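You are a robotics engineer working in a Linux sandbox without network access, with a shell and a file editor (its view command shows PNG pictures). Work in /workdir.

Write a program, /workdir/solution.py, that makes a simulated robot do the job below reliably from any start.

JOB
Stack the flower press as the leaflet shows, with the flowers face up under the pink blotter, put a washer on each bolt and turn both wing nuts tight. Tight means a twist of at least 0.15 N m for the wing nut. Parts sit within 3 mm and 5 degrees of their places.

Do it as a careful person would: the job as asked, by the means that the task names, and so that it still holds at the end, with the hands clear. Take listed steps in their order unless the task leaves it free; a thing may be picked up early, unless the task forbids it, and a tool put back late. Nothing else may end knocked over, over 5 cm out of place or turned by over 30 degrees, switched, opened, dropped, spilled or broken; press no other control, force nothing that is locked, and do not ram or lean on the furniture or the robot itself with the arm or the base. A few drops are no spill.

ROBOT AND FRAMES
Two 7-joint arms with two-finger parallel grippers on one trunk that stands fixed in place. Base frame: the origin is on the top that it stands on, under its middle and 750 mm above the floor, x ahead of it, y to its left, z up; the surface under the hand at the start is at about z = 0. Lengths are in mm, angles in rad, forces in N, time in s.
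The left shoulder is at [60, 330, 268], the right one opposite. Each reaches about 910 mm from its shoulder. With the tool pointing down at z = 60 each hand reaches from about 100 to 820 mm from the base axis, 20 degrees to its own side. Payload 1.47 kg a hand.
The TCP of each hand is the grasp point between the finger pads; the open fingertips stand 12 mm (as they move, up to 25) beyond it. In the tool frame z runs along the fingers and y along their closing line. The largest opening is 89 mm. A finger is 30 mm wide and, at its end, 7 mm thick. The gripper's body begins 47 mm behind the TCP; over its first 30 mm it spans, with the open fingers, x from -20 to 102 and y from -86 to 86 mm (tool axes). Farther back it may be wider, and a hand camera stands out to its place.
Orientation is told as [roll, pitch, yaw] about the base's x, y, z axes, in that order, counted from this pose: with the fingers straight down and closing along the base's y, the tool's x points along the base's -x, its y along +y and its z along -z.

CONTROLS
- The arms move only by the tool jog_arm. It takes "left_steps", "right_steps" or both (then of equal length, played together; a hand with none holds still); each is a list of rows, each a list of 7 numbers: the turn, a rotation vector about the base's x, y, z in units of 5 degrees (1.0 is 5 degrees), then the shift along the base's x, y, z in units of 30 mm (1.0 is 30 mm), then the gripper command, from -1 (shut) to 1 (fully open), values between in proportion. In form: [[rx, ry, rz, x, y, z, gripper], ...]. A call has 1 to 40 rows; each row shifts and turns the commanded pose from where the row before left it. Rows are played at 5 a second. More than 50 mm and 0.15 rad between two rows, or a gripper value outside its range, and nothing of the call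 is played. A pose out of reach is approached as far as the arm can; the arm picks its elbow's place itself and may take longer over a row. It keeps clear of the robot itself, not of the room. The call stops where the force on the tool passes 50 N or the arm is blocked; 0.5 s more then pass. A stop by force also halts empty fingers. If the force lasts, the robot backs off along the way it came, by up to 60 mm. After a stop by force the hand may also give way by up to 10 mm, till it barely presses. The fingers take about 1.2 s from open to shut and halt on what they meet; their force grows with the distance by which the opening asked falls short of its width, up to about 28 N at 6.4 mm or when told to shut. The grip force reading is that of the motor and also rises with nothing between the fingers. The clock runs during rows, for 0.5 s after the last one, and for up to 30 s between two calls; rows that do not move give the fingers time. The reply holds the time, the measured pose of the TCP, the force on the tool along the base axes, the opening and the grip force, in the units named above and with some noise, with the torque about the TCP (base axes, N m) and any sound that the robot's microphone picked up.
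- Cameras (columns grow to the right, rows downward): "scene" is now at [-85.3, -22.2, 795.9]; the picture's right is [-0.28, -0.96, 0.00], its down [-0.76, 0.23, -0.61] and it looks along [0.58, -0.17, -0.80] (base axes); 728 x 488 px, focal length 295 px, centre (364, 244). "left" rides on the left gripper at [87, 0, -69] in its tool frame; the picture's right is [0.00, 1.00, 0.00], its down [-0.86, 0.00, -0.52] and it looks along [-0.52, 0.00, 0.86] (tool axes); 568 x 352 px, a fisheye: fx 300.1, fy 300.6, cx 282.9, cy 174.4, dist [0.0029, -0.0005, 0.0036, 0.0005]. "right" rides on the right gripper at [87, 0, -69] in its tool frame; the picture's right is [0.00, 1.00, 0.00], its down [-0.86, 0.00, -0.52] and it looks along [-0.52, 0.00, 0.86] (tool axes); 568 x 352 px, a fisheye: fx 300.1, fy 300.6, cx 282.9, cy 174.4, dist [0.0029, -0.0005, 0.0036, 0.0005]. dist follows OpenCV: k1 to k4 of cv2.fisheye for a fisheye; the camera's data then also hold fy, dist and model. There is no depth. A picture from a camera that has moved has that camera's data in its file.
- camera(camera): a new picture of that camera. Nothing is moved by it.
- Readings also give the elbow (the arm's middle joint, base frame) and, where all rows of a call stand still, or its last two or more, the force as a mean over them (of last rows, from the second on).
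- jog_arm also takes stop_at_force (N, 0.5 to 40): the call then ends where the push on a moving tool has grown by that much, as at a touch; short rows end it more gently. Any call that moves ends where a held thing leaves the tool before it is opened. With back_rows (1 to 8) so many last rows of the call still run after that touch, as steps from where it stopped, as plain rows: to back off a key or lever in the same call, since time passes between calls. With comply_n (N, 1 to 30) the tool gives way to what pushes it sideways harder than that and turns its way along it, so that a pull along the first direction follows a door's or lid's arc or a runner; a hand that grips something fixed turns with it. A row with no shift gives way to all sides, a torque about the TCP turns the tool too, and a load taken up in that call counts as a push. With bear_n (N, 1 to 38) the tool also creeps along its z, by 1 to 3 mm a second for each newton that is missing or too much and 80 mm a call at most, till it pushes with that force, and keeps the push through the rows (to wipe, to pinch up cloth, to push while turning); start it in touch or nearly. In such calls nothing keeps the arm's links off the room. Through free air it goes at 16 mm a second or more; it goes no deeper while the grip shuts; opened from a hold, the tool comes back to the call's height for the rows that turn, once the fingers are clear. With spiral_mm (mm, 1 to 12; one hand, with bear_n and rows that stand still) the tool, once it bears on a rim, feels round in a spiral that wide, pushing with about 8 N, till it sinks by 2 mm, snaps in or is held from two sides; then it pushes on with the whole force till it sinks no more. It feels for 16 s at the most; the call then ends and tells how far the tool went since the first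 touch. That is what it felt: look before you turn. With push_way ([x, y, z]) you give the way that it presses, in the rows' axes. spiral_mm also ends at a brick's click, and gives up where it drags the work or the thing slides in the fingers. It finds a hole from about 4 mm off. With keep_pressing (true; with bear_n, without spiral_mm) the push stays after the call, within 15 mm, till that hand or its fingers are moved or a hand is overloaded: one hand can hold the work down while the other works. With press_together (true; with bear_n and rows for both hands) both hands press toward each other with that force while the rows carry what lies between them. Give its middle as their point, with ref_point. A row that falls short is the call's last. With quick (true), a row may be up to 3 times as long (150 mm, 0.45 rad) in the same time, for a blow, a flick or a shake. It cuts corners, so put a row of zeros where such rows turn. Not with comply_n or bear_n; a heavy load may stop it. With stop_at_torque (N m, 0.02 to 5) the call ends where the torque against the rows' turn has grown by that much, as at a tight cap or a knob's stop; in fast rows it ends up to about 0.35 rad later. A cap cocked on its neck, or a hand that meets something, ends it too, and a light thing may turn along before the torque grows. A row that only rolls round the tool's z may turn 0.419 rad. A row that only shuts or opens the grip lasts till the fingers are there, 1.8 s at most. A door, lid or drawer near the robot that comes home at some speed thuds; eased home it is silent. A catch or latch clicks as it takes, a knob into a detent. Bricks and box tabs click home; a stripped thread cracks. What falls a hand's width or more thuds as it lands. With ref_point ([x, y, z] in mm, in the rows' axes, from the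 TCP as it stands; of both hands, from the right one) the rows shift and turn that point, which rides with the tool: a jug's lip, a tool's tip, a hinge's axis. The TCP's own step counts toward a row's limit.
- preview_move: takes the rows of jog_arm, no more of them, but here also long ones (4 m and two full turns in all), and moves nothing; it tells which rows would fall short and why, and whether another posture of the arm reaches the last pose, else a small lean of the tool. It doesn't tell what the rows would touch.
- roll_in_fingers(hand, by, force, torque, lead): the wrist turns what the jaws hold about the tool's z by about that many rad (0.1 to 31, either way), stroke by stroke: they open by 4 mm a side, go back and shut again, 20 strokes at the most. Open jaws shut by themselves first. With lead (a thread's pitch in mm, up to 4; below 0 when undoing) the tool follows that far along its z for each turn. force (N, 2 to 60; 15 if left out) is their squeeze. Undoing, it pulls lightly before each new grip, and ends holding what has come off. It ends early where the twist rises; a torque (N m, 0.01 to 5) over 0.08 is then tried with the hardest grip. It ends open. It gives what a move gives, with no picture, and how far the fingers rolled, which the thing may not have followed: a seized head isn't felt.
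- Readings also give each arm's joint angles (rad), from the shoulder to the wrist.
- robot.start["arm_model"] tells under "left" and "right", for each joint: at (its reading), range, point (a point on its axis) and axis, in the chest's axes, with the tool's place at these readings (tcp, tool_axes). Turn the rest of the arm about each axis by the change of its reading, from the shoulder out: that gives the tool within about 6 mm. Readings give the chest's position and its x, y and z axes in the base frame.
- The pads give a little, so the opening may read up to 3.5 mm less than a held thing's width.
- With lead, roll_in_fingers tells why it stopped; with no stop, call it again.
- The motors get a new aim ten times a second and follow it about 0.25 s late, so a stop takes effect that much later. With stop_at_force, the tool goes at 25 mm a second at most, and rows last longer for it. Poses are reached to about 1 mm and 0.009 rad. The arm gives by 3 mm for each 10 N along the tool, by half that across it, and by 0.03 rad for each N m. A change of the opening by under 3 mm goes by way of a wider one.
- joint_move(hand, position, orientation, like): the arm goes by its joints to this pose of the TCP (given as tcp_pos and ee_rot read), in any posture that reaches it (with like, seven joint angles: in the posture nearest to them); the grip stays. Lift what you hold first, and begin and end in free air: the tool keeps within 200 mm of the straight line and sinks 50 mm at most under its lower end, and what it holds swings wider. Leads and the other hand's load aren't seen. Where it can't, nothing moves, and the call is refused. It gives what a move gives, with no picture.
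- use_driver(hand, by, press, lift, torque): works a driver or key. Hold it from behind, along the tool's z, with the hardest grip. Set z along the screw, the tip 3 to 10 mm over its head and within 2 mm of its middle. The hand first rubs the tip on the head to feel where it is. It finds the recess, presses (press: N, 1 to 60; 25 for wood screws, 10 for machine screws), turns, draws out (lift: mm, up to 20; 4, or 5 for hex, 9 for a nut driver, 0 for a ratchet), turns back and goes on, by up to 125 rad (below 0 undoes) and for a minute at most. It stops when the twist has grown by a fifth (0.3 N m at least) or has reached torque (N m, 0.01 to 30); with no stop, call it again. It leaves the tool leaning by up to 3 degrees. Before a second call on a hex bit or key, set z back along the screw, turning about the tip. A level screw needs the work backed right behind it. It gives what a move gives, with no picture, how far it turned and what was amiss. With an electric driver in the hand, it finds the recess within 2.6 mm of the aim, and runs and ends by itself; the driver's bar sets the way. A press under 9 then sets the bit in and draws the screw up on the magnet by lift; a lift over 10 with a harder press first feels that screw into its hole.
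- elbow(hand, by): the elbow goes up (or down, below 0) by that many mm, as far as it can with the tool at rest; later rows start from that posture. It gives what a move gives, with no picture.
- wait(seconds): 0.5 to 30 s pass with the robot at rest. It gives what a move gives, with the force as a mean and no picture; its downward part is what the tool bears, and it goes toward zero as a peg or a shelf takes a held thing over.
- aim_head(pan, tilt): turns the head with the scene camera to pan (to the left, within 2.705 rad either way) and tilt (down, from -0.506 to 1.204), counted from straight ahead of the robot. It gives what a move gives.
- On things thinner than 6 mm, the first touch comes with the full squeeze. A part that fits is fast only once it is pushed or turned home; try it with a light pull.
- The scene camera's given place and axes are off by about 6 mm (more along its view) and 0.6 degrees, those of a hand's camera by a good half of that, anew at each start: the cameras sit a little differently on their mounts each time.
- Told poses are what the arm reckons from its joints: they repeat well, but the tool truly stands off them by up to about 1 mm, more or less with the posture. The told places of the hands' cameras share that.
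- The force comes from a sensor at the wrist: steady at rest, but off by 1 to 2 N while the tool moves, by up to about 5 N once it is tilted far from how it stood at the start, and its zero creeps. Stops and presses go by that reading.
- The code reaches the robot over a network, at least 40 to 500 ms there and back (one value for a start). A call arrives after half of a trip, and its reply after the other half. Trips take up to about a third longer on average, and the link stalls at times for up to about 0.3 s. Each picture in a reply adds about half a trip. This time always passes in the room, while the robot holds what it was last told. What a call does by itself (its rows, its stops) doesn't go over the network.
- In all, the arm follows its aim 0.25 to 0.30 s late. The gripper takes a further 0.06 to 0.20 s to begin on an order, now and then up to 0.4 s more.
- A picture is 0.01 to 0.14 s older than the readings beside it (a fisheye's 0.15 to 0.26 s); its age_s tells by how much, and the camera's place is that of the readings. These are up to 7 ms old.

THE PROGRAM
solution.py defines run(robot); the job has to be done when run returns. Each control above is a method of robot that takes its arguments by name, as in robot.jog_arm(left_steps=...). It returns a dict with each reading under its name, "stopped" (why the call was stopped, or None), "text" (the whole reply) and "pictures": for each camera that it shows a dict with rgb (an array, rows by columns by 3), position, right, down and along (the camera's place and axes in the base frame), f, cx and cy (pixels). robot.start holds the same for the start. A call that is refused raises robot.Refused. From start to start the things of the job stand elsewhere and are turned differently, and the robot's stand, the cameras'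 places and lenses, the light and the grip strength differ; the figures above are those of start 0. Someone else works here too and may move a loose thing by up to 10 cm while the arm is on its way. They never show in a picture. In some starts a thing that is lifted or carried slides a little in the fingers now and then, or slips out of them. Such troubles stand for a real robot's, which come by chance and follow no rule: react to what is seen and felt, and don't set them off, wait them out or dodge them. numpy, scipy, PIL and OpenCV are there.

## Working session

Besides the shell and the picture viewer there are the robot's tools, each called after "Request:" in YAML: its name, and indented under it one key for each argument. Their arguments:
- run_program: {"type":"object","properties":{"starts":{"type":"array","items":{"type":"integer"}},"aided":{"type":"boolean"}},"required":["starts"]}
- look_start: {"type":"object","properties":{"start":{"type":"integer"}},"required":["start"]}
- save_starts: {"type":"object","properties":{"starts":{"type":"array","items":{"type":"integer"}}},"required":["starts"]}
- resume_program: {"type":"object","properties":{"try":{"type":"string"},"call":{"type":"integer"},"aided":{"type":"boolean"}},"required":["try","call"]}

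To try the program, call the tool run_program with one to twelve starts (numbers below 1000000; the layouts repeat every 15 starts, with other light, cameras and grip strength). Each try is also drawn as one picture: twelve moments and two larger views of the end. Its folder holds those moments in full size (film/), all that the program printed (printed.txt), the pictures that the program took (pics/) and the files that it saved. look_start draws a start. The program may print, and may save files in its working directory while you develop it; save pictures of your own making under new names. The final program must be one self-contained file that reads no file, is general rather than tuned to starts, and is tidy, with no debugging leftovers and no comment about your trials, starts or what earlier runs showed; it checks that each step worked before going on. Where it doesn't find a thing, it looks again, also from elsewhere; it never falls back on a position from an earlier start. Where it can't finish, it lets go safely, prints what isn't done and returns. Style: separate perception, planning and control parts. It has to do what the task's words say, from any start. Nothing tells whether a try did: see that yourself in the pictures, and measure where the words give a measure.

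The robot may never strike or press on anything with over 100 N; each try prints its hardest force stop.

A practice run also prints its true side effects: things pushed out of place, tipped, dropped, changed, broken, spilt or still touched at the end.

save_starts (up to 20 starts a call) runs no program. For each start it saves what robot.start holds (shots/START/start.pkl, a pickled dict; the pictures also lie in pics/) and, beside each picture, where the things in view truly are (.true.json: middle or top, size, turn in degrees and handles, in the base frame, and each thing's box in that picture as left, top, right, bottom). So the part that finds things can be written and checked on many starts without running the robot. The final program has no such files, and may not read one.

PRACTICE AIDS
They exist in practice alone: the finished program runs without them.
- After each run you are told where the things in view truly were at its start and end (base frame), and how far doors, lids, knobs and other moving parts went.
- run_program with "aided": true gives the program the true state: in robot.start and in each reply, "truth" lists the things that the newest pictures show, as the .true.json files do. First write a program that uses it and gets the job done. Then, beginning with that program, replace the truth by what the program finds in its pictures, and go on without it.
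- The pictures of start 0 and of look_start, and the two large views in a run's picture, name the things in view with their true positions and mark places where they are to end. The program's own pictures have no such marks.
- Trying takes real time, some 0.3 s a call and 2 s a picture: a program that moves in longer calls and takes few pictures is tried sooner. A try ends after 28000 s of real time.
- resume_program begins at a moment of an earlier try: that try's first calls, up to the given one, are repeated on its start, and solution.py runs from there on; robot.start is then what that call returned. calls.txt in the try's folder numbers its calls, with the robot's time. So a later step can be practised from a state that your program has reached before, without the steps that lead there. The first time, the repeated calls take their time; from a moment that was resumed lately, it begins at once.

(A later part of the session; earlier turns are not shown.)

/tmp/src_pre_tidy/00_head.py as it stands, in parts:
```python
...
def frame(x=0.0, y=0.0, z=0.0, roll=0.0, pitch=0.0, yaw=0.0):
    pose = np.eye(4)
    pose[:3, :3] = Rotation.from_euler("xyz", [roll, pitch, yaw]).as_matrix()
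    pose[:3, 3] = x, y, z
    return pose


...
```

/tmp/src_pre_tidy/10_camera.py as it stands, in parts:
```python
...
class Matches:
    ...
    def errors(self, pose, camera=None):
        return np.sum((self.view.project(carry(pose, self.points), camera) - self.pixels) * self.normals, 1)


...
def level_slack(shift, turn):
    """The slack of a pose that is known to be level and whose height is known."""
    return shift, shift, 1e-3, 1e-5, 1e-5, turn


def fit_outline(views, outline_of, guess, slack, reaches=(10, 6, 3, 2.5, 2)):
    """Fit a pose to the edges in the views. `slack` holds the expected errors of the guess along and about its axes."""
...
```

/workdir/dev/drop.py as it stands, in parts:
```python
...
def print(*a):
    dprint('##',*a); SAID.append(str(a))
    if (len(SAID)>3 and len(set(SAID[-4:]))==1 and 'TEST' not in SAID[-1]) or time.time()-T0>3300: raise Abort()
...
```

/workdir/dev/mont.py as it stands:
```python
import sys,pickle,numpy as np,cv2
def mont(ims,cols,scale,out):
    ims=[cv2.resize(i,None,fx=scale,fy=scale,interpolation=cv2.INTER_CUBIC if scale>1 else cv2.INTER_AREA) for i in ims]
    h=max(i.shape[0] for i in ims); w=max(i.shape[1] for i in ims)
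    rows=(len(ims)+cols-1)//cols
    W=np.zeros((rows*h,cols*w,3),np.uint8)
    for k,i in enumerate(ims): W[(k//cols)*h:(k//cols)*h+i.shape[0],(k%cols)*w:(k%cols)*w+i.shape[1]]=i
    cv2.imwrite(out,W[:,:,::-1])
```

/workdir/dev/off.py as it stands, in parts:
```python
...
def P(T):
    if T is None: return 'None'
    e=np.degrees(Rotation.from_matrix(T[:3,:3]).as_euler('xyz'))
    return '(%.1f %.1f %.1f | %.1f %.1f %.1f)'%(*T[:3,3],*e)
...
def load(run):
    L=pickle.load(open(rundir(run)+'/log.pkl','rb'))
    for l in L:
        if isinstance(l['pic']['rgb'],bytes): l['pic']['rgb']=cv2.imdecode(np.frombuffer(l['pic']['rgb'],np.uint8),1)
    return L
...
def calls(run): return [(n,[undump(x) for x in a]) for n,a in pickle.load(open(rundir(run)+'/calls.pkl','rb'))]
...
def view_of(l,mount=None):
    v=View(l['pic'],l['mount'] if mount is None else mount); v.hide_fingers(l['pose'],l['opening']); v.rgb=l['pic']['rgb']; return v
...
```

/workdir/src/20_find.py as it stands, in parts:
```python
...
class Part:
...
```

```bash
cd /workdir && for s in 120 124; do echo "== $s"; grep -n -B14 -A8 "Trouble with tightening" runs/022_start$s/out.txt | cut -c1-230; done
```

```text
== 120
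650-   . 940 l n34 (423.4 90.5 77.5 | 0.0 0.1 56.8) w14.0/13.5 F[2.0, 0.0, -0.3] Tz0.02 J1 31 ey 281 ['turn_about', 'turn_tight'] {'stop_at_torque': 0.12}  
651-   . 943 l n2 (423.3 90.5 77.5 | 0.0 0.1 56.9) w42.0/42.0 F[0.3, 0.1, -0.4] Tz0.00 J1 31 ey 281 ['set_opening', 'turn_tight']   
652-   . 948 l n24 (423.4 89.7 77.7 | 0.6 0.0 -113.2) w42.0/42.0 F[0.6, -0.2, 0.0] Tz-0.01 J1 43 ey 275 ['turn_tight', 'tighten']   
653-   . 951 l n2 (423.6 89.8 77.9 | 0.6 0.0 -113.4) w13.3/13.5 F[0.7, -0.3, 0.0] Tz-0.01 J1 43 ey 275 ['set_opening', 'turn_tight']   
654-   . 958 l n34 (424.1 90.3 77.8 | 0.2 0.2 56.7) w13.6/13.5 F[0.6, -0.1, 0.2] Tz0.01 J1 31 ey 281 ['turn_about', 'turn_tight'] {'stop_at_torque': 0.12}  
655-   . 961 l n2 (423.0 90.5 77.5 | 0.2 0.2 56.8) w42.3/42.0 F[-0.2, 0.0, -0.3] Tz0.00 J1 31 ey 281 ['set_opening', 'turn_tight']   
656-   . 966 l n24 (423.5 90.1 77.5 | 0.4 0.1 -113.4) w42.3/42.0 F[0.2, -0.2, -0.3] Tz-0.01 J1 43 ey 275 ['turn_tight', 'tighten']   
657-   . 969 l n2 (423.5 90.2 77.4 | 0.4 0.1 -113.3) w13.3/13.5 F[-0.2, -0.1, -0.3] Tz0.00 J1 43 ey 275 ['set_opening', 'turn_tight']   
658-   . 976 l n34 (423.7 89.9 77.6 | 0.2 0.0 56.9) w14.3/13.5 F[0.2, -0.2, 0.2] Tz0.04 J1 31 ey 280 ['turn_about', 'turn_tight'] {'stop_at_torque': 0.12}  
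659-   . 979 l n2 (423.8 89.9 77.6 | 0.2 0.0 57.0) w42.0/42.0 F[-0.2, -0.1, -0.2] Tz0.00 J1 31 ey 280 ['set_opening', 'turn_tight']   
660-   . 984 l n24 (423.9 90.1 77.8 | 0.2 0.1 -113.0) w42.0/42.0 F[0.0, -0.2, 0.0] Tz0.00 J1 44 ey 274 ['turn_tight', 'tighten']   
661-   . 987 l n2 (423.7 90.1 77.6 | 0.2 0.0 -113.1) w14.0/13.5 F[-0.2, -0.2, -0.2] Tz0.00 J1 43 ey 274 ['set_opening', 'turn_tight']   
662-   . 998 l n34 (423.3 90.1 77.6 | 0.1 -0.2 56.8) w13.6/13.5 F[0.8, -0.5, -0.3] Tz0.08 J1 32 ey 280 ['turn_about', 'turn_tight'] {'stop_at_torque': 0.12}  
663-   . 1001 l n1 (422.9 89.9 77.4 | 0.5 0.1 54.7) w26.9/13.5 F[-0.1, 0.0, -0.1] Tz-0.01 J1 31 ey 280 ['turn_about', 'wind_up']  stopped in row 1 (left hand): the held thing left the tool; the commanded pose is now the  
664:## Trouble with tightening the left nut: the left hand was stopped in row 1 (left hand): the held thing left the tool; the commanded pose is now the measured one.
665-   . 1003 l n2 (422.9 89.9 77.3 | 0.5 0.1 54.7) w39.2/38.9 F[0.0, -0.1, -0.1] Tz0.00 J1 31 ey 280 ['set_opening', 'release']   
666-   . 1004 l n4 (422.9 89.8 129.8 | 0.5 0.1 54.7) w39.2/38.9 F[-0.1, 0.1, -0.2] Tz0.00 J1 31 ey 297 ['lift', 'let_go']   
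667-   . 1006 l n4 (422.8 90.5 210.1 | 0.4 0.1 54.7) w39.2/38.9 F[-0.3, -0.1, -0.2] Tz0.00 J1 31 ey 314 ['lift', 'park']   
668-   . 1010 r n2 (422.2 -45.7 35.7 | 0.1 60.0 -91.5) w63.7/64.1 F[0.1, 0.6, 0.4] Tz0.03 J1 43 ey -234 ['set_opening', 'release']   
669-   . 1012 r n7 (421.9 -45.9 129.6 | 0.1 59.9 -91.5) w63.7/64.1 F[0.7, 0.4, 0.1] Tz0.11 J1 45 ey -293 ['lift', 'let_go']   
670-   . 1013 r n4 (421.7 -46.2 209.9 | 0.2 59.9 -91.6) w63.7/64.1 F[0.2, 0.4, -0.3] Tz0.04 J1 45 ey -341 ['lift', 'park']   
671-   . 1021 l n13 (415.2 76.2 141.0 | -0.1 0.1 179.9) w0.0/0.0 F[-0.5, 0.1, 0.0] Tz-0.01 J1 37 ey 298 ['travel', 'close_views']   
672-   pic 143 left ['close_views', 'see_press']
== 124
615-   . 989 l n1 (419.0 -31.0 77.8 | -0.1 0.0 22.2) w15.6/13.5 F[0.2, 0.4, 0.1] Tz0.13 J1 19 ey 258 ['turn_about', 'wind_up']   
616-   . 991 l n1 (419.0 -30.9 77.8 | -0.1 -0.1 20.0) w15.6/13.5 F[0.4, -0.1, 0.3] Tz0.13 J1 18 ey 259 ['turn_about', 'wind_up']   
617-   . 993 l n1 (419.0 -30.9 77.7 | 0.0 -0.1 17.6) w15.6/13.5 F[0.0, 0.2, 0.7] Tz0.13 J1 18 ey 259 ['turn_about', 'wind_up']   
618-   . 996 l n1 (418.9 -30.9 77.7 | -0.0 -0.1 15.6) w15.6/13.5 F[0.2, -0.4, 0.4] Tz0.12 J1 18 ey 260 ['turn_about', 'wind_up']   
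619-   . 998 l n1 (418.9 -30.9 77.7 | -0.0 -0.1 13.3) w15.6/13.5 F[-0.6, -0.2, 0.8] Tz0.12 J1 17 ey 260 ['turn_about', 'wind_up']   
620-   . 1000 l n1 (418.9 -30.8 77.7 | 0.0 -0.1 10.8) w15.2/13.5 F[-0.2, -0.2, 0.5] Tz0.12 J1 17 ey 261 ['turn_about', 'wind_up']   
621-   . 1002 l n1 (418.7 -30.7 77.6 | 0.0 -0.1 8.5) w15.6/13.5 F[-0.2, 0.1, 0.2] Tz0.12 J1 16 ey 262 ['turn_about', 'wind_up']   
622-   . 1004 l n2 (418.7 -30.7 77.5 | 0.0 -0.1 8.5) w42.0/42.0 F[0.0, -0.5, 0.1] Tz0.01 J1 16 ey 262 ['set_opening', 'turn_tight']   
623-   . 1010 l n24 (418.7 -31.2 78.1 | -0.3 0.0 -161.3) w42.0/42.0 F[-0.1, -0.7, 0.1] Tz0.00 J1 47 ey 224 ['turn_tight', 'tighten']   
624-   . 1012 l n2 (418.9 -31.0 78.0 | -0.4 0.0 -161.5) w13.6/13.5 F[0.0, -0.4, 0.1] Tz0.00 J1 47 ey 224 ['set_opening', 'turn_tight']   
625-   . 1014 l n27 (418.4 -30.8 77.9 | -0.1 -0.2 -173.5) w12.4/13.5 F[-0.7, -0.5, -0.1] Tz0.01 J1 45 ey 227 ['turn_about', 'turn_tight'] {'stop_at_torque': 0.12} stopped in row 4 (left hand): the torque grew by the amount asked; 
626-   . 1016 l n25 (417.7 -30.7 77.7 | -0.1 -0.2 -179.2) w12.8/13.5 F[-0.5, -0.8, 0.3] Tz0.06 J1 43 ey 228 ['turn_about', 'turn_tight'] {'stop_at_torque': 0.12} stopped in row 3 (left hand): the torque grew by the amount asked; t
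627-   . 1018 l n1 (417.8 -30.5 77.8 | -0.1 -0.3 178.8) w13.6/13.5 F[-0.9, -1.1, 0.3] Tz0.14 J1 43 ey 228 ['turn_about', 'wind_up']   
628-   . 1022 l n1 (418.0 -30.4 77.6 | -0.3 -0.3 176.6) w14.8/13.5 F[0.3, -0.8, 0.3] Tz0.09 J1 43 ey 229 ['turn_about', 'wind_up']  stopped in row 1 (left hand): the held thing left the tool; the commanded pose is now the  
629:## Trouble with tightening the left nut: the left hand was stopped in row 1 (left hand): the held thing left the tool; the commanded pose is now the measured one.
630-   . 1023 l n4 (420.4 -30.6 120.1 | 0.2 0.2 176.7) w12.4/13.5 F[0.8, -0.9, 1.2] Tz0.01 J1 42 ey 243 ['lift', 'let_go']  stopped in row 4 (left hand): the held thing left the tool; the commanded pose is now the  
631-## Letting go: the left hand was stopped in row 4 (left hand): the held thing left the tool; the commanded pose is now the measured one.
632-   . 1024 l n1 (418.8 -28.7 127.9 | 0.0 0.0 176.7) w12.4/13.5 F[-0.1, -0.8, 0.3] Tz0.00 J1 42 ey 246 ['lift', 'let_go_in_place']   
633-   . 1026 l n4 (418.9 -28.8 207.9 | 0.1 0.1 176.7) w12.8/13.5 F[-0.1, -0.3, 0.1] Tz0.00 J1 42 ey 266 ['lift', 'park']   
634-   . 1029 r n2 (419.1 -164.0 35.6 | -0.4 60.0 -90.7) w63.6/64.0 F[0.1, -1.2, -0.5] Tz-0.02 J1 118 ey -488 ['set_opening', 'release']   
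635-   . 1031 r n7 (418.5 -163.4 128.9 | -0.4 59.8 -90.7) w63.6/64.0 F[0.1, -1.1, -1.0] Tz-0.03 J1 98 ey -412 ['lift', 'let_go']   
636-   . 1033 r n4 (419.0 -163.7 209.0 | -0.3 59.8 -90.8) w63.6/64.0 F[0.2, -1.1, -1.1] Tz-0.02 J1 64 ey -432 ['lift', 'park']   
637-   . 1040 r n12 (410.2 -141.5 139.4 | 0.1 -0.3 -179.9) w0.0/0.0 F[-0.3, -0.4, 0.1] Tz0.00 J1 34 ey -323 ['travel', 'close_views']   
```

```bash
cd /workdir && grep -n -B14 -A3 "Trouble with the left washer" runs/022_start119/out.txt | cut -c1-200; echo; grep -n -A14 "Trouble with layer 4, the spacer: the spacer slip" runs/022_start127/out.txt | cut -c1-200;  grep -A12 "read_scene" runs/022_start127/out.txt | grep -v "^   [.p]" | cut -c1-150 | tail -75
```

```text
317-   . 426 r n1 (521.3 -42.5 59.4 | 0.1 0.0 -179.9) w30.9/31.0 F[-0.2, 0.3, 0.2] Tz-0.03 J1 39 ey -223 ['settle', 'close_on']   
318-   . 429 r n8 (521.0 -42.6 35.3 | 0.2 0.0 -179.9) w30.9/31.0 F[0.1, -0.4, 0.5] Tz-0.03 J1 39 ey -216 ['advance', 'close_on'] {'stop_at_force': 4.0}  
319-   . 431 r n2 (521.1 -42.6 35.6 | 0.1 0.1 179.6) w18.0/13.5 F[-0.1, 0.0, 0.5] Tz-0.03 J1 39 ey -216 ['set_opening', 'close_on']   
320-   . 432 r n4 (521.3 -42.3 45.2 | 0.1 0.1 179.6) w18.0/13.5 F[-0.2, -0.5, 0.1] Tz-0.03 J1 39 ey -219 ['lift', 'close_on']   
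321-   . 434 r n2 (521.3 -42.2 70.1 | 0.1 0.1 179.6) w18.0/13.5 F[0.0, -0.5, 0.0] Tz-0.04 J1 39 ey -226 ['lift', 'fetch']   
322-   pic 77 right ['fetch', 'put_washer']
323- > fit_held #61 washer (521.4 -42.6 49.7 | -0.0 0.0 -0.0) s1.00 cpu 0.0
324-   . 437 r n9 (397.5 -80.2 96.7 | 0.4 -0.1 -140.6) w18.0/13.5 F[0.1, -0.5, 0.0] Tz-0.02 J1 38 ey -290 ['travel', 'sight_bolts']   
325-   pic 78 right ['sight_bolts', 'thread']
326- > fit_held #62 washer (397.7 -80.6 76.3 | 0.0 -0.0 39.7) s0.94 cpu 0.0
327-   . 439 r n6 (365.7 -41.9 96.6 | 0.4 -0.1 -140.6) w18.0/13.5 F[0.1, -0.3, 0.1] Tz-0.03 J1 41 ey -284 ['travel', 'sight_bolts']   
328-   pic 79 right ['sight_bolts', 'thread']
329- > fit_held #63 washer (365.9 -42.0 76.2 | 0.0 0.0 39.7) s0.91 cpu 0.0
330- > fit_bolts #64 None cpu 0.1
331:## Trouble with the left washer: the bolts are not where they were.
332-   . 441 r n3 (365.3 -42.1 130.4 | 0.4 -0.1 -140.6) w18.0/13.5 F[0.1, -0.1, 0.0] Tz-0.02 J1 41 ey -298 ['lift', 'let_go']   
333- > plan_put_downs #65 [[11.00, (500.7 -91.7 33.8 | 0.4 -0.1 -150.0)], [11.00, (500.1 8.3 33.8 | 0.4 -0.1 -150.0)], [11.07, (500.1 8.1 33.8 | 0.4 -0.1 -120.0)]] cpu 0.1
334-   . 444 r n12 (499.9 -91.4 43.8 | 0.6 0.1 -150.2) w18.0/13.5 F[0.3, 0.0, 0.1] Tz-0.04 J1 32 ey -249 ['put_down', 'let_go']   

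238:## Trouble with layer 4, the spacer: the spacer slipped out of the fingers.
239-   . 314 r n3 (497.0 -115.7 130.1 | -0.4 0.0 -90.2) w45.5/45.5 F[0.2, -0.4, 0.3] Tz0.01 J1 30 ey -281 ['lift', 'let_go']   
240-   . 316 r n4 (496.8 -115.6 209.1 | -0.4 0.0 -90.2) w45.5/45.5 F[0.2, -0.2, 0.1] Tz0.01 J1 29 ey -296 ['lift', 'park']   
241-   . 322 r n13 (414.3 -90.3 139.3 | 0.1 0.0 179.8) w0.0/0.0 F[0.2, -0.3, 0.2] Tz0.00 J1 37 ey -303 ['travel', 'close_views']   
242-   pic 58 right ['close_views', 'see_press']
243-   . 324 r n7 (414.8 9.5 139.9 | 0.1 -0.1 179.8) w0.0/0.0 F[0.2, -0.2, 0.4] Tz0.01 J1 41 ey -260 ['travel', 'close_views']   
244-   pic 59 right ['close_views', 'see_press']
245- > read_press #40 PRESS (421.3 -41.2 8.0 | 0.0 -0.0 89.6) L3 w[] n[] s0.76 cpu 0.4
246-   . 326 r n3 (414.4 9.0 209.7 | 0.0 0.0 179.8) w0.0/0.0 F[0.3, -0.3, 0.3] Tz0.01 J1 41 ey -277 ['lift', 'park']   
247-   . 331 r n6 (435.3 -236.5 232.9 | -0.1 22.2 179.7) w0.0/0.0 F[0.7, -0.2, 1.4] Tz0.01 J1 25 ey -382 ['views_from_above', 'survey']   
248-   pic 60 right ['views_from_above', 'survey']
249-   . 333 r n8 (435.1 -36.4 233.1 | -0.1 22.1 180.0) w0.0/0.0 F[0.5, -0.4, 1.4] Tz0.01 J1 29 ey -319 ['views_from_above', 'survey']   
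250-   pic 61 right ['views_from_above', 'survey']
251-   . 338 l n6 (434.9 235.1 233.2 | 0.0 21.8 -179.7) w0.0/0.0 F[-0.4, -0.1, 0.4] Tz0.01 J1 25 ey 382 ['views_from_above', 'survey']   
252-   pic 62 left ['views_from_above', 'survey']
 > read_scene #0 mat (449.4 -37.6 -0.0 | 0.0 -0.0 -0.0) leaf (272.9 -42.0 0.0 | 0.0 -27.0 -2.0)
      PRESS (363.2 -116.0 1.7 | 1.3 0.9 176.9) L0 w[] n[] s1.00
      spacer (537.8 -234.7 7.8 | 0.9 0.5 89.8) s0.78
      top (451.9 -234.7 7.4 | 2.1 -1.0 89.8) s0.70
      washer (522.6 -89.7 4.8 | 5.4 -3.1 -0.1) s0.62
      spacer (366.8 -235.1 8.2 | 0.5 -1.6 89.2) s0.60
      washer (516.5 10.6 1.4 | -4.0 0.3 -0.0) s0.60
      nut (559.2 -117.8 -1.7 | 0.0 18.0 -75.0) s0.58
      flower blotter (359.7 153.2 7.6 | 0.4 0.0 90.2) s0.55
      nut (526.3 69.8 -3.0 | 0.0 0.0 75.0) s0.48 cpu 8.8
--
 > read_scene #3 mat (450.1 -41.2 0.0 | -0.0 0.0 0.1) leaf (267.1 -44.0 0.0 | 0.0 -27.0 0.0)
      PRESS (361.3 -117.5 7.8 | 1.1 1.6 176.3) L0 w[] n[] s1.00
      spacer (364.1 -237.2 17.0 | -2.0 0.5 90.2) s0.74
      top (448.7 -236.8 16.3 | 1.2 0.3 90.1) s0.71
      flower blotter (362.0 152.8 13.8 | 2.5 0.0 89.7) s0.67
      nut (559.3 -118.6 4.3 | 20.0 30.6 -54.5) s0.63
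      spacer (535.0 -236.6 16.4 | -0.7 0.8 90.0) s0.63
      washer (519.2 -92.0 12.6 | 6.4 0.1 0.0) s0.62
      pink blotter (449.7 153.9 13.7 | 0.3 1.5 90.2) s0.60
      washer (519.5 9.0 8.3 | -1.4 4.1 -0.1) s0.59
      nut (524.5 67.3 2.3 | 15.7 8.9 76.2) s0.54 cpu 6.1
--
 > read_scene #41 mat (449.8 -41.4 0.0 | -0.0 0.0 0.1) leaf (266.8 -44.0 0.0 | 0.0 -27.0 0.0)
      PRESS (421.3 -41.2 8.0 | 0.0 -0.0 89.6) L3 w[] n[] s0.76
      washer (520.2 9.2 15.4 | -5.5 -2.9 0.1) s0.64
      nut (559.2 -118.9 4.3 | 20.0 30.6 -54.5) s0.64
      spacer (500.4 -131.6 14.7 | -11.2 -2.1 89.5) s0.60
      nut (523.9 67.5 2.3 | 15.7 8.9 76.2) s0.52 cpu 12.1
--
 > read_scene #42 mat (449.8 -41.4 0.0 | -0.0 0.0 0.1) leaf (268.8 -44.0 0.0 | 0.0 -27.0 0.0)
      PRESS (421.3 -41.2 8.0 | 0.0 -0.0 89.6) L3 w[] n[] s0.76
      washer (520.0 9.2 15.2 | -5.9 1.7 -0.1) s0.63
      nut (527.9 69.9 5.0 | 0.0 0.0 75.0) s0.62
      nut (558.8 -122.5 5.0 | 0.0 0.0 120.0) s0.62
      top (448.2 -236.8 16.6 | 2.5 0.6 89.8) s0.57 cpu 126.3
## Trouble with layer 4, the spacer: no spacer is to be seen.
 > read_press #43 PRESS (421.3 -41.3 8.0 | 0.0 0.0 89.6) L3 w[] n[] s0.74 cpu 0.3
--
 > read_scene #44 mat (450.1 -41.2 0.0 | -0.0 -0.0 0.1) leaf (267.1 -44.0 0.0 | 0.0 -27.0 0.0)
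      PRESS (421.3 -41.3 8.0 | 0.0 0.0 89.6) L3 w[] n[] s0.74
      top (448.7 -236.8 16.2 | 1.1 0.3 90.3) s0.75
      spacer (499.0 -131.5 14.6 | -10.3 -2.0 89.9) s0.65
      nut (557.7 -119.8 3.3 | 0.0 18.0 -60.0) s0.60
      washer (518.9 9.4 9.6 | -2.6 2.9 -0.1) s0.59
      nut (528.5 70.3 3.0 | 0.0 0.0 75.0) s0.59 cpu 11.3
--
 > read_scene #45 mat (450.1 -41.1 0.0 | -0.0 0.0 -0.0) leaf (269.1 -44.0 0.0 | 0.0 -27.0 0.0)
      PRESS (421.3 -41.3 8.0 | 0.0 0.0 89.6) L3 w[] n[] s0.74
      top (448.5 -236.7 16.1 | 1.4 0.4 90.2) s0.69
      nut (558.4 -121.5 5.0 | 0.0 0.0 120.0) s0.61
      nut (528.4 70.4 4.0 | 0.0 0.0 75.0) s0.61
      spacer (498.7 -131.1 14.3 | -9.5 -1.7 89.7) s0.59
      washer (518.6 9.6 9.6 | -1.8 5.0 -0.1) s0.52 cpu 105.0
 > fit_part #46 spacer (499.0 -130.3 15.6 | -9.1 -1.6 89.8) s0.86 cpu 0.1
 > plan_grasps #47 [[10.48, grasp (-11.5 0.0 21.4 | -0.0 1.6 0.0) w50 o63 g1 sq1], [11.32, grasp (-12.0 0.0 21.8 | -0.0 0.0 0.0) w50 o63 g1 sq1], [12.
--
 > read_scene #81 mat (449.9 -41.5 0.0 | -0.0 0.0 0.1) leaf (266.9 -44.0 0.0 | 0.0 -27.0 0.0)
      PRESS (420.5 -41.4 8.0 | 0.0 0.0 89.2) L5 w[1] n[] s0.84
      washer (519.1 -92.2 12.4 | 0.1 1.1 0.0) s0.64
      nut (560.9 -122.0 2.0 | 0.0 0.0 105.0) s0.62
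      nut (528.6 69.7 2.0 | 0.0 0.0 75.0) s0.59 cpu 8.3
 > fit_part #82 washer (519.8 -91.1 17.0 | -0.0 -0.0 0.0) s0.96 cpu 0.1
 > plan_grasps #83 [[2.57, grasp (-0.0 0.0 20.1 | 0.0 0.0 90.0) w18 o31 g0 sq1], [2.87, grasp (-0.0 0.0 20.1 | 0.0 0.0 180.0) w18 o31 g0 sq1], [4.57, 
 > plan_grasps #84 [[2.71, grasp (-0.0 0.0 20.1 | 0.0 0.0 180.0) w18 o31 g0 sq1], [2.82, grasp (-0.0 0.0 20.1 | 0.0 0.0 -90.0) w18 o31 g0 sq1], [4.33,
--
 > read_scene #118 mat (450.1 -41.4 0.0 | -0.0 0.0 0.1) leaf (267.1 -44.0 0.0 | 0.0 -27.0 0.0)
      PRESS (419.2 -40.9 8.0 | 0.0 0.0 85.6) L5 w[-1, 1] n[1] s0.75
      nut (530.7 -175.9 6.3 | 0.0 18.0 -60.0) s0.63 cpu 10.4
 > fit_part #119 nut (531.1 -175.5 7.4 | 0.0 -0.0 118.6) s0.79 cpu 1.3
 > plan_grasps #120 [[26.91, grasp (17.6 0.0 31.6 | -0.0 15.0 0.0) w3 o16 g0 sq0], [28.91, grasp (17.6 0.0 31.6 | -0.0 15.0 0.0) w3 o12 g0 sq0], [29.4
 > plan_grasps #121 [[27.89, grasp (17.6 0.0 31.6 | -0.0 15.0 0.0) w3 o16 g0 sq0], [28.36, grasp (17.6 0.0 31.6 | 0.0 -15.0 180.0) w3 o16 g0 sq0], [28
```

```bash
cd /workdir && cat dev/off.py | head -50; sed -n 636,660p runs/022_start124/out.txt | cut -c1-170; ls runs/022_start127/ runs/022_start127/pics | head -30
```

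```text
import sys,glob,pickle
sys.path.insert(0,'/workdir/dev')
for f in sorted(glob.glob('/workdir/src/*.py')): exec(compile(open(f).read(),f,'exec'))
from mont import mont
def P(T):
    if T is None: return 'None'
    e=np.degrees(Rotation.from_matrix(T[:3,:3]).as_euler('xyz'))
    return '(%.1f %.1f %.1f | %.1f %.1f %.1f)'%(*T[:3,3],*e)
def rundir(run): return sorted(glob.glob(f'/workdir/runs/{run}*'),key=len)[0]
def load(run):
    L=pickle.load(open(rundir(run)+'/log.pkl','rb'))
    for l in L:
        if isinstance(l['pic']['rgb'],bytes): l['pic']['rgb']=cv2.imdecode(np.frombuffer(l['pic']['rgb'],np.uint8),1)
    return L
def undump(x):
    if isinstance(x,tuple) and len(x) and isinstance(x[0],str):
        if x[0]=='Part': return globals()[x[1]](**x[2])
        if x[0]=='Scene': return Scene(x[1],x[2],undump(x[3]),[undump(p) for p in x[4]])
    return x
def calls(run): return [(n,[undump(x) for x in a]) for n,a in pickle.load(open(rundir(run)+'/calls.pkl','rb'))]
def show(x):
    if isinstance(x,Press): return 'PRESS %s L%d w%s n%s s%.2f'%(P(x.pose),x.layers,sorted(x.washers),sorted(x.nuts),x.score)
    if isinstance(x,Part): return '%s %s s%.2f'%(x.kind,P(x.pose),x.score)
    if isinstance(x,Scene): return 'mat %s leaf %s\n      '%(P(x.mat),P(x.leaflet))+'\n      '.join(show(p) for p in [x.press]+x.parts)
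    if isinstance(x,Grasp): return 'grasp %s w%.0f o%.0f g%d sq%d'%(P(x.pose),x.width,x.opening,x.on_ground,x.square)
    if isinstance(x,np.ndarray) and x.shape==(4,4): return P(x)
    if isinstance(x,(list,tuple)): return '['+', '.join(show(y) for y in x)+']'
    if isinstance(x,float): return '%.2f'%x
    return str(x)
def view_of(l,mount=None):
    v=View(l['pic'],l['mount'] if mount is None else mount); v.hide_fingers(l['pose'],l['opening']); v.rgb=l['pic']['rgb']; return v
def draw(v,fit=None,s=3,mask=False,crop=None):
    im=cv2.resize(v.rgb,None,fx=s,fy=s,interpolation=cv2.INTER_CUBIC)
    if mask:
        c,_=cv2.findContours(cv2.resize(v.clear,None,fx=s,fy=s,interpolation=cv2.INTER_NEAREST),cv2.RETR_LIST,cv2.CHAIN_APPROX_NONE); cv2.drawContours(im,c,-1,(0,255,255),1)
    for f in (fit if isinstance(fit,list) else [fit] if fit else []):
        for m in f.matches:
            if m.view is not v: continue
            for p,q in zip(m.pixels,v.project(carry(f.pose,m.points))):
                cv2.circle(im,tuple(np.round((p+.5)*s-.5).astype(int).tolist()),1,(255,0,0),-1); cv2.circle(im,tuple(np.round((q+.5)*s-.5).astype(int).tolist()),1,(0,0,255),-1)
    if crop is not None:
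        x,y,r=[int(a*s) for a in crop]; im=cv2.copyMakeBorder(im,r,r,r,r,cv2.BORDER_CONSTANT)[max(y,0):max(y,0)+2*r,max(x,0):max(x,0)+2*r]
    return im
   . 1033 r n4 (419.0 -163.7 209.0 | -0.3 59.8 -90.8) w63.6/64.0 F[0.2, -1.1, -1.1] Tz-0.02 J1 64 ey -432 ['lift', 'park']   
   . 1040 r n12 (410.2 -141.5 139.4 | 0.1 -0.3 -179.9) w0.0/0.0 F[-0.3, -0.4, 0.1] Tz0.00 J1 34 ey -323 ['travel', 'close_views']   
   pic 128 right ['close_views', 'see_press']
   . 1043 r n7 (410.7 -41.5 139.4 | 0.1 -0.3 -179.9) w0.0/0.0 F[-0.2, -0.5, 0.1] Tz0.00 J1 39 ey -284 ['travel', 'close_views']   
   pic 129 right ['close_views', 'see_press']
 > fit_seated_nut #126 (420.1 -29.5 50.8 | 0.0 0.0 21.8) cpu 0.3
 > fit_seated_nut #127 (419.2 -153.1 56.4 | -0.0 0.0 -1.6) cpu 0.3
 > read_press #127 PRESS (419.3 -90.7 8.0 | 0.0 -0.0 89.7) L5 w[-1, 1] n[-1, 1] s0.86 cpu 0.8
   . 1045 r n3 (410.0 -41.8 209.5 | 0.1 -0.2 -179.9) w0.0/0.0 F[-0.4, -0.3, 0.1] Tz-0.02 J1 38 ey -302 ['lift', 'park']   
   . 1049 r n6 (436.2 -234.8 233.7 | 0.3 21.6 179.9) w0.0/0.0 F[0.2, 0.0, 1.4] Tz-0.01 J1 24 ey -379 ['views_from_above', 'survey']   
   pic 130 right ['views_from_above', 'survey']
   . 1052 r n8 (435.7 -34.8 233.8 | 0.3 21.6 179.9) w0.0/0.0 F[0.3, -0.1, 1.4] Tz-0.02 J1 29 ey -317 ['views_from_above', 'survey']   
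   pic 131 right ['views_from_above', 'survey']
   . 1056 l n6 (436.3 234.3 233.4 | 0.1 21.6 179.6) w0.0/0.0 F[0.1, -0.2, -0.3] Tz0.00 J1 25 ey 381 ['views_from_above', 'survey']   
   pic 132 left ['views_from_above', 'survey']
   . 1058 l n8 (436.2 34.5 233.5 | 0.1 21.6 179.6) w0.0/0.0 F[-0.3, -0.2, -0.2] Tz0.00 J1 30 ey 317 ['views_from_above', 'survey']   
   pic 133 left ['views_from_above', 'survey']
 > read_scene #128 mat (449.7 -89.7 -0.0 | -0.0 0.0 0.0) leaf (295.2 14.0 0.0 | 0.0 -27.0 -2.0)
      PRESS (419.3 -90.7 8.0 | 0.0 -0.0 89.7) L5 w[-1, 1] n[-1, 1] s0.86 cpu 8.1
   . 1071 r n12 (411.1 -140.0 139.7 | 0.0 -0.1 -180.0) w0.0/0.0 F[-0.2, -0.6, 0.2] Tz0.00 J1 34 ey -323 ['travel', 'close_views']   
   pic 134 right ['close_views', 'see_press']
   . 1074 r n7 (411.5 -39.7 139.8 | 0.0 -0.1 180.0) w0.0/0.0 F[0.0, -0.1, 0.2] Tz-0.01 J1 39 ey -284 ['travel', 'close_views']   
   pic 135 right ['close_views', 'see_press']
 > fit_seated_nut #130 (420.4 -29.3 50.6 | 0.0 0.0 21.6) cpu 0.4
 > fit_seated_nut #131 (419.4 -153.3 56.0 | -0.0 -0.0 -1.6) cpu 0.3
runs/022_start127/:
calls.pkl
calls.txt
film
film.png
log.pkl
out.txt
pics
printed.txt
solution.py

runs/022_start127/pics:
000_left.json
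000_left.png
000_right.json
000_right.png
000_scene.json
000_scene.png
005_right.json
005_right.png
007_right.json
007_right.png
011_left.json
011_left.png
013_left.json
013_left.png
017_left.json
017_left.png
019_left.json
019_left.png
```

```bash
cd /workdir && cat > /tmp/v1.py <<'EOF'
exec(open('/workdir/dev/off.py').read())
L=load('022_start127'); C=calls('022_start127')
for i in (3,41,42,44): print(i,C[i][0],C[i][1][0])
ims=[L[k]['pic']['rgb'] for k in (60,61,62,63)]
im=np.vstack([np.hstack(ims[:2]),np.hstack(ims[2:])])
cv2.imwrite('/tmp/a.png',cv2.resize(im,None,fx=1.5,fy=1.5,interpolation=cv2.INTER_CUBIC)[...,::-1])
EOF
python /tmp/v1.py
```

```text
3 read_scene [18, 19, 20, 21]
41 read_scene [60, 61, 62, 63]
42 read_scene [60, 61, 62, 63, 64, 65, 66, 67]
44 read_scene [70, 71, 72, 73]
```

View /tmp/a.png

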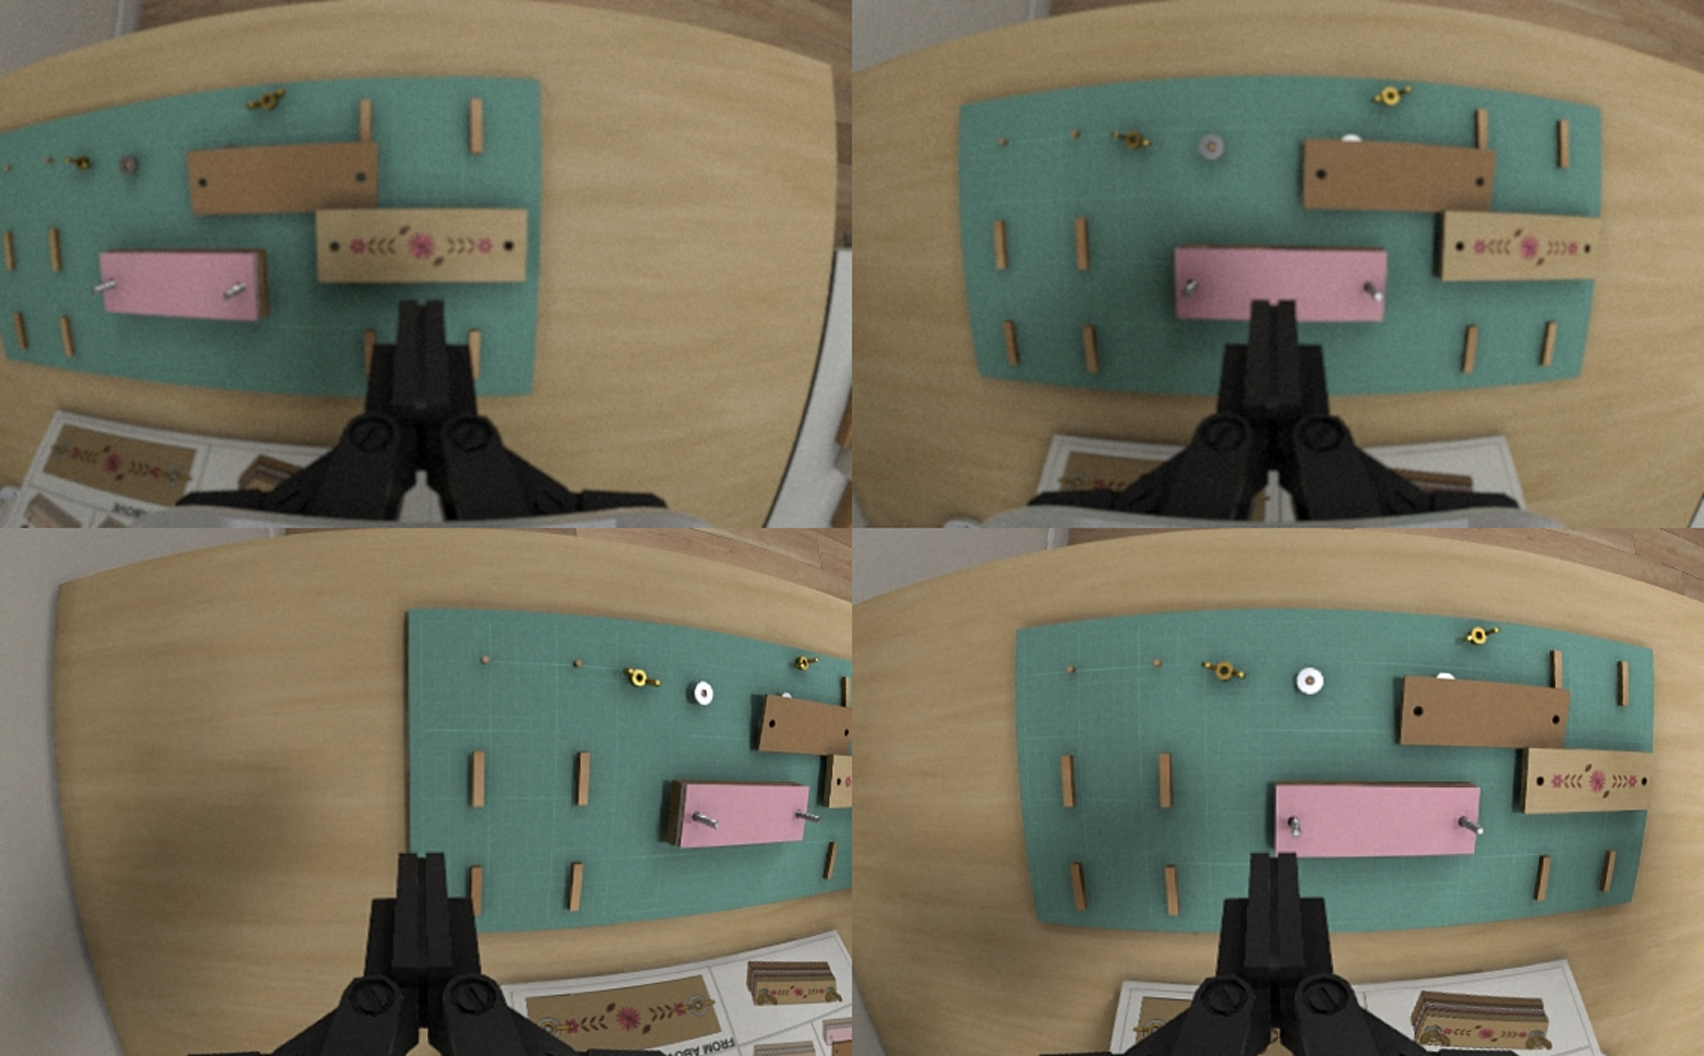

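```bash
cd /workdir && cat > /tmp/v2.py <<'EOF'
exec(open('/workdir/dev/off.py').read())
L=load('022_start127'); C=calls('022_start127')
views=[view_of(L[k]) for k in (60,61,62,63)]
for kind,pose in (('top',frame(450,-235,16,yaw=np.pi/2)),('spacer',frame(499,-130.3,15.6,roll=np.radians(-9),pitch=-.028,yaw=np.pi/2))):
    p=Part(kind,pose)
    fit=fit_outline(views,p.outline,pose,(2,2,3,.05,.05,.03),(6,3,2.5,2))
    print(kind,'joint',P(fit.pose),round(fit.support,2),[(round(m.visible),round(float(m.weights[np.abs(m.errors(fit.pose))<.9].sum()))) for m in fit.matches])
    for v in views:
        f=fit_outline([v],p.outline,pose,level_slack(3,.03) if kind=='top' else (3,3,1e-3,1e-5,1e-5,.03),(6,3,2.5,2)); print('   ',P(f.pose),round(f.support,2),round(f.seen))
EOF
python /tmp/v2.py; grep calibrate_mount runs/022_start127/out.txt | cut -c1-200;  for s in runs/022_start1*; do echo $s $(grep -A10 -m2 read_scene $s/out.txt | tail -10 | grep -E "spacer|blotter|top|washer" | sed 's/.* s0/0/; s/.* s1/1/; s/ cpu.*//'); done; for s in runs/021_start1*; do echo $s $(grep -A10 -m2 read_scene $s/out.txt | tail -10 | grep -E "spacer|blotter|top|washer" | sed 's/.* s0/0/; s/.* s1/1/; s/ cpu.*//'); done
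```

```text
top joint (448.8 -237.0 16.8 | 0.8 0.3 90.1) 0.55 [(87, 51), (80, 59), (24, 14), (70, 20)]
    (447.7 -237.0 16.0 | 0.0 -0.0 90.2) 1.0 74
    (448.8 -238.4 16.0 | 0.0 0.0 90.2) 0.79 67
    (450.4 -237.6 16.0 | 0.0 -0.0 90.1) 1.0 22
    (450.4 -236.3 16.0 | 0.0 0.0 90.2) 0.87 68
spacer joint (500.4 -131.6 14.7 | -11.0 -2.1 89.5) 0.6 [(68, 19), (67, 25), (56, 53), (68, 58)]
    (497.5 -131.7 15.3 | -9.0 -1.6 90.0) 0.87 68
    (498.9 -132.1 15.5 | -9.0 -1.6 90.0) 1.0 68
    (500.9 -131.2 15.9 | -9.0 -1.6 89.7) 0.98 62
    (500.5 -130.0 15.8 | -9.0 -1.6 89.7) 0.99 68
 > calibrate_mount #1 [(0.7 -1.9 -5.0 | 0.3 0.2 0.5), (450.6 154.7 16.0 | 0.0 0.0 90.1), 0.15] cpu 0.0
 > calibrate_mount #2 [(0.0 3.2 -9.0 | -0.3 0.4 -0.2), (535.3 -235.3 16.0 | 0.0 0.0 90.3), 0.18] cpu 0.0
runs/022_start117 0.99 0.98 0.96 0.94 0.92 0.84 0.83
runs/022_start118 1.00 1.00 1.00 0.99 0.98 0.98 0.90
runs/022_start119 0.99 0.99 0.98 0.98 0.97 0.96 0.95
runs/022_start120 0.96 0.93 0.91 0.85 0.81 0.77 0.75
runs/022_start121 0.81 0.77 0.76 0.74 0.73 0.68 0.65
runs/022_start122 0.97 0.90 0.90 0.89 0.87 0.80 0.80
runs/022_start123 1.00 0.98 0.96 0.95 0.91 0.89 0.80
runs/022_start124 1.00 1.00 1.00 0.99 0.98 0.96 0.94
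runs/022_start125 0.98 0.96 0.95 0.93 0.90 0.90 0.84
runs/022_start126 0.99 0.95 0.91 0.86 0.80 0.66 0.64
runs/022_start127 0.74 0.71 0.67 0.63 0.62 0.60 0.59
runs/022_start128 1.00 0.98 0.98 0.97 0.91 0.86 0.84
runs/021_start105 0.72 0.71 0.65 0.64 0.63 0.62 0.60
runs/021_start106 0.99 0.99 0.99 0.98 0.97 0.89 0.89
runs/021_start107 1.00 0.97 0.95 0.88 0.88 0.87 0.83
runs/021_start108 1.00 0.90 0.88 0.87 0.85 0.82 0.78
runs/021_start109 0.91 0.82 0.77 0.75 0.75 0.75 0.68
runs/021_start110 0.82 0.81 0.78 0.75 0.75 0.73 0.73
runs/021_start111 1.00 0.99 0.98 0.97 0.96 0.96 0.90
runs/021_start112 0.97 0.92 0.88 0.87 0.87 0.81 0.79
runs/021_start113 0.86 0.85 0.77 0.75 0.70 0.65 0.64
runs/021_start114 0.95 0.93 0.92 0.91 0.90 0.89 0.87
runs/021_start115 1.00 0.99 0.99 0.99 0.98 0.90 0.88
runs/021_start116 1.00 0.99 0.94 0.94 0.93 0.93 0.88
```

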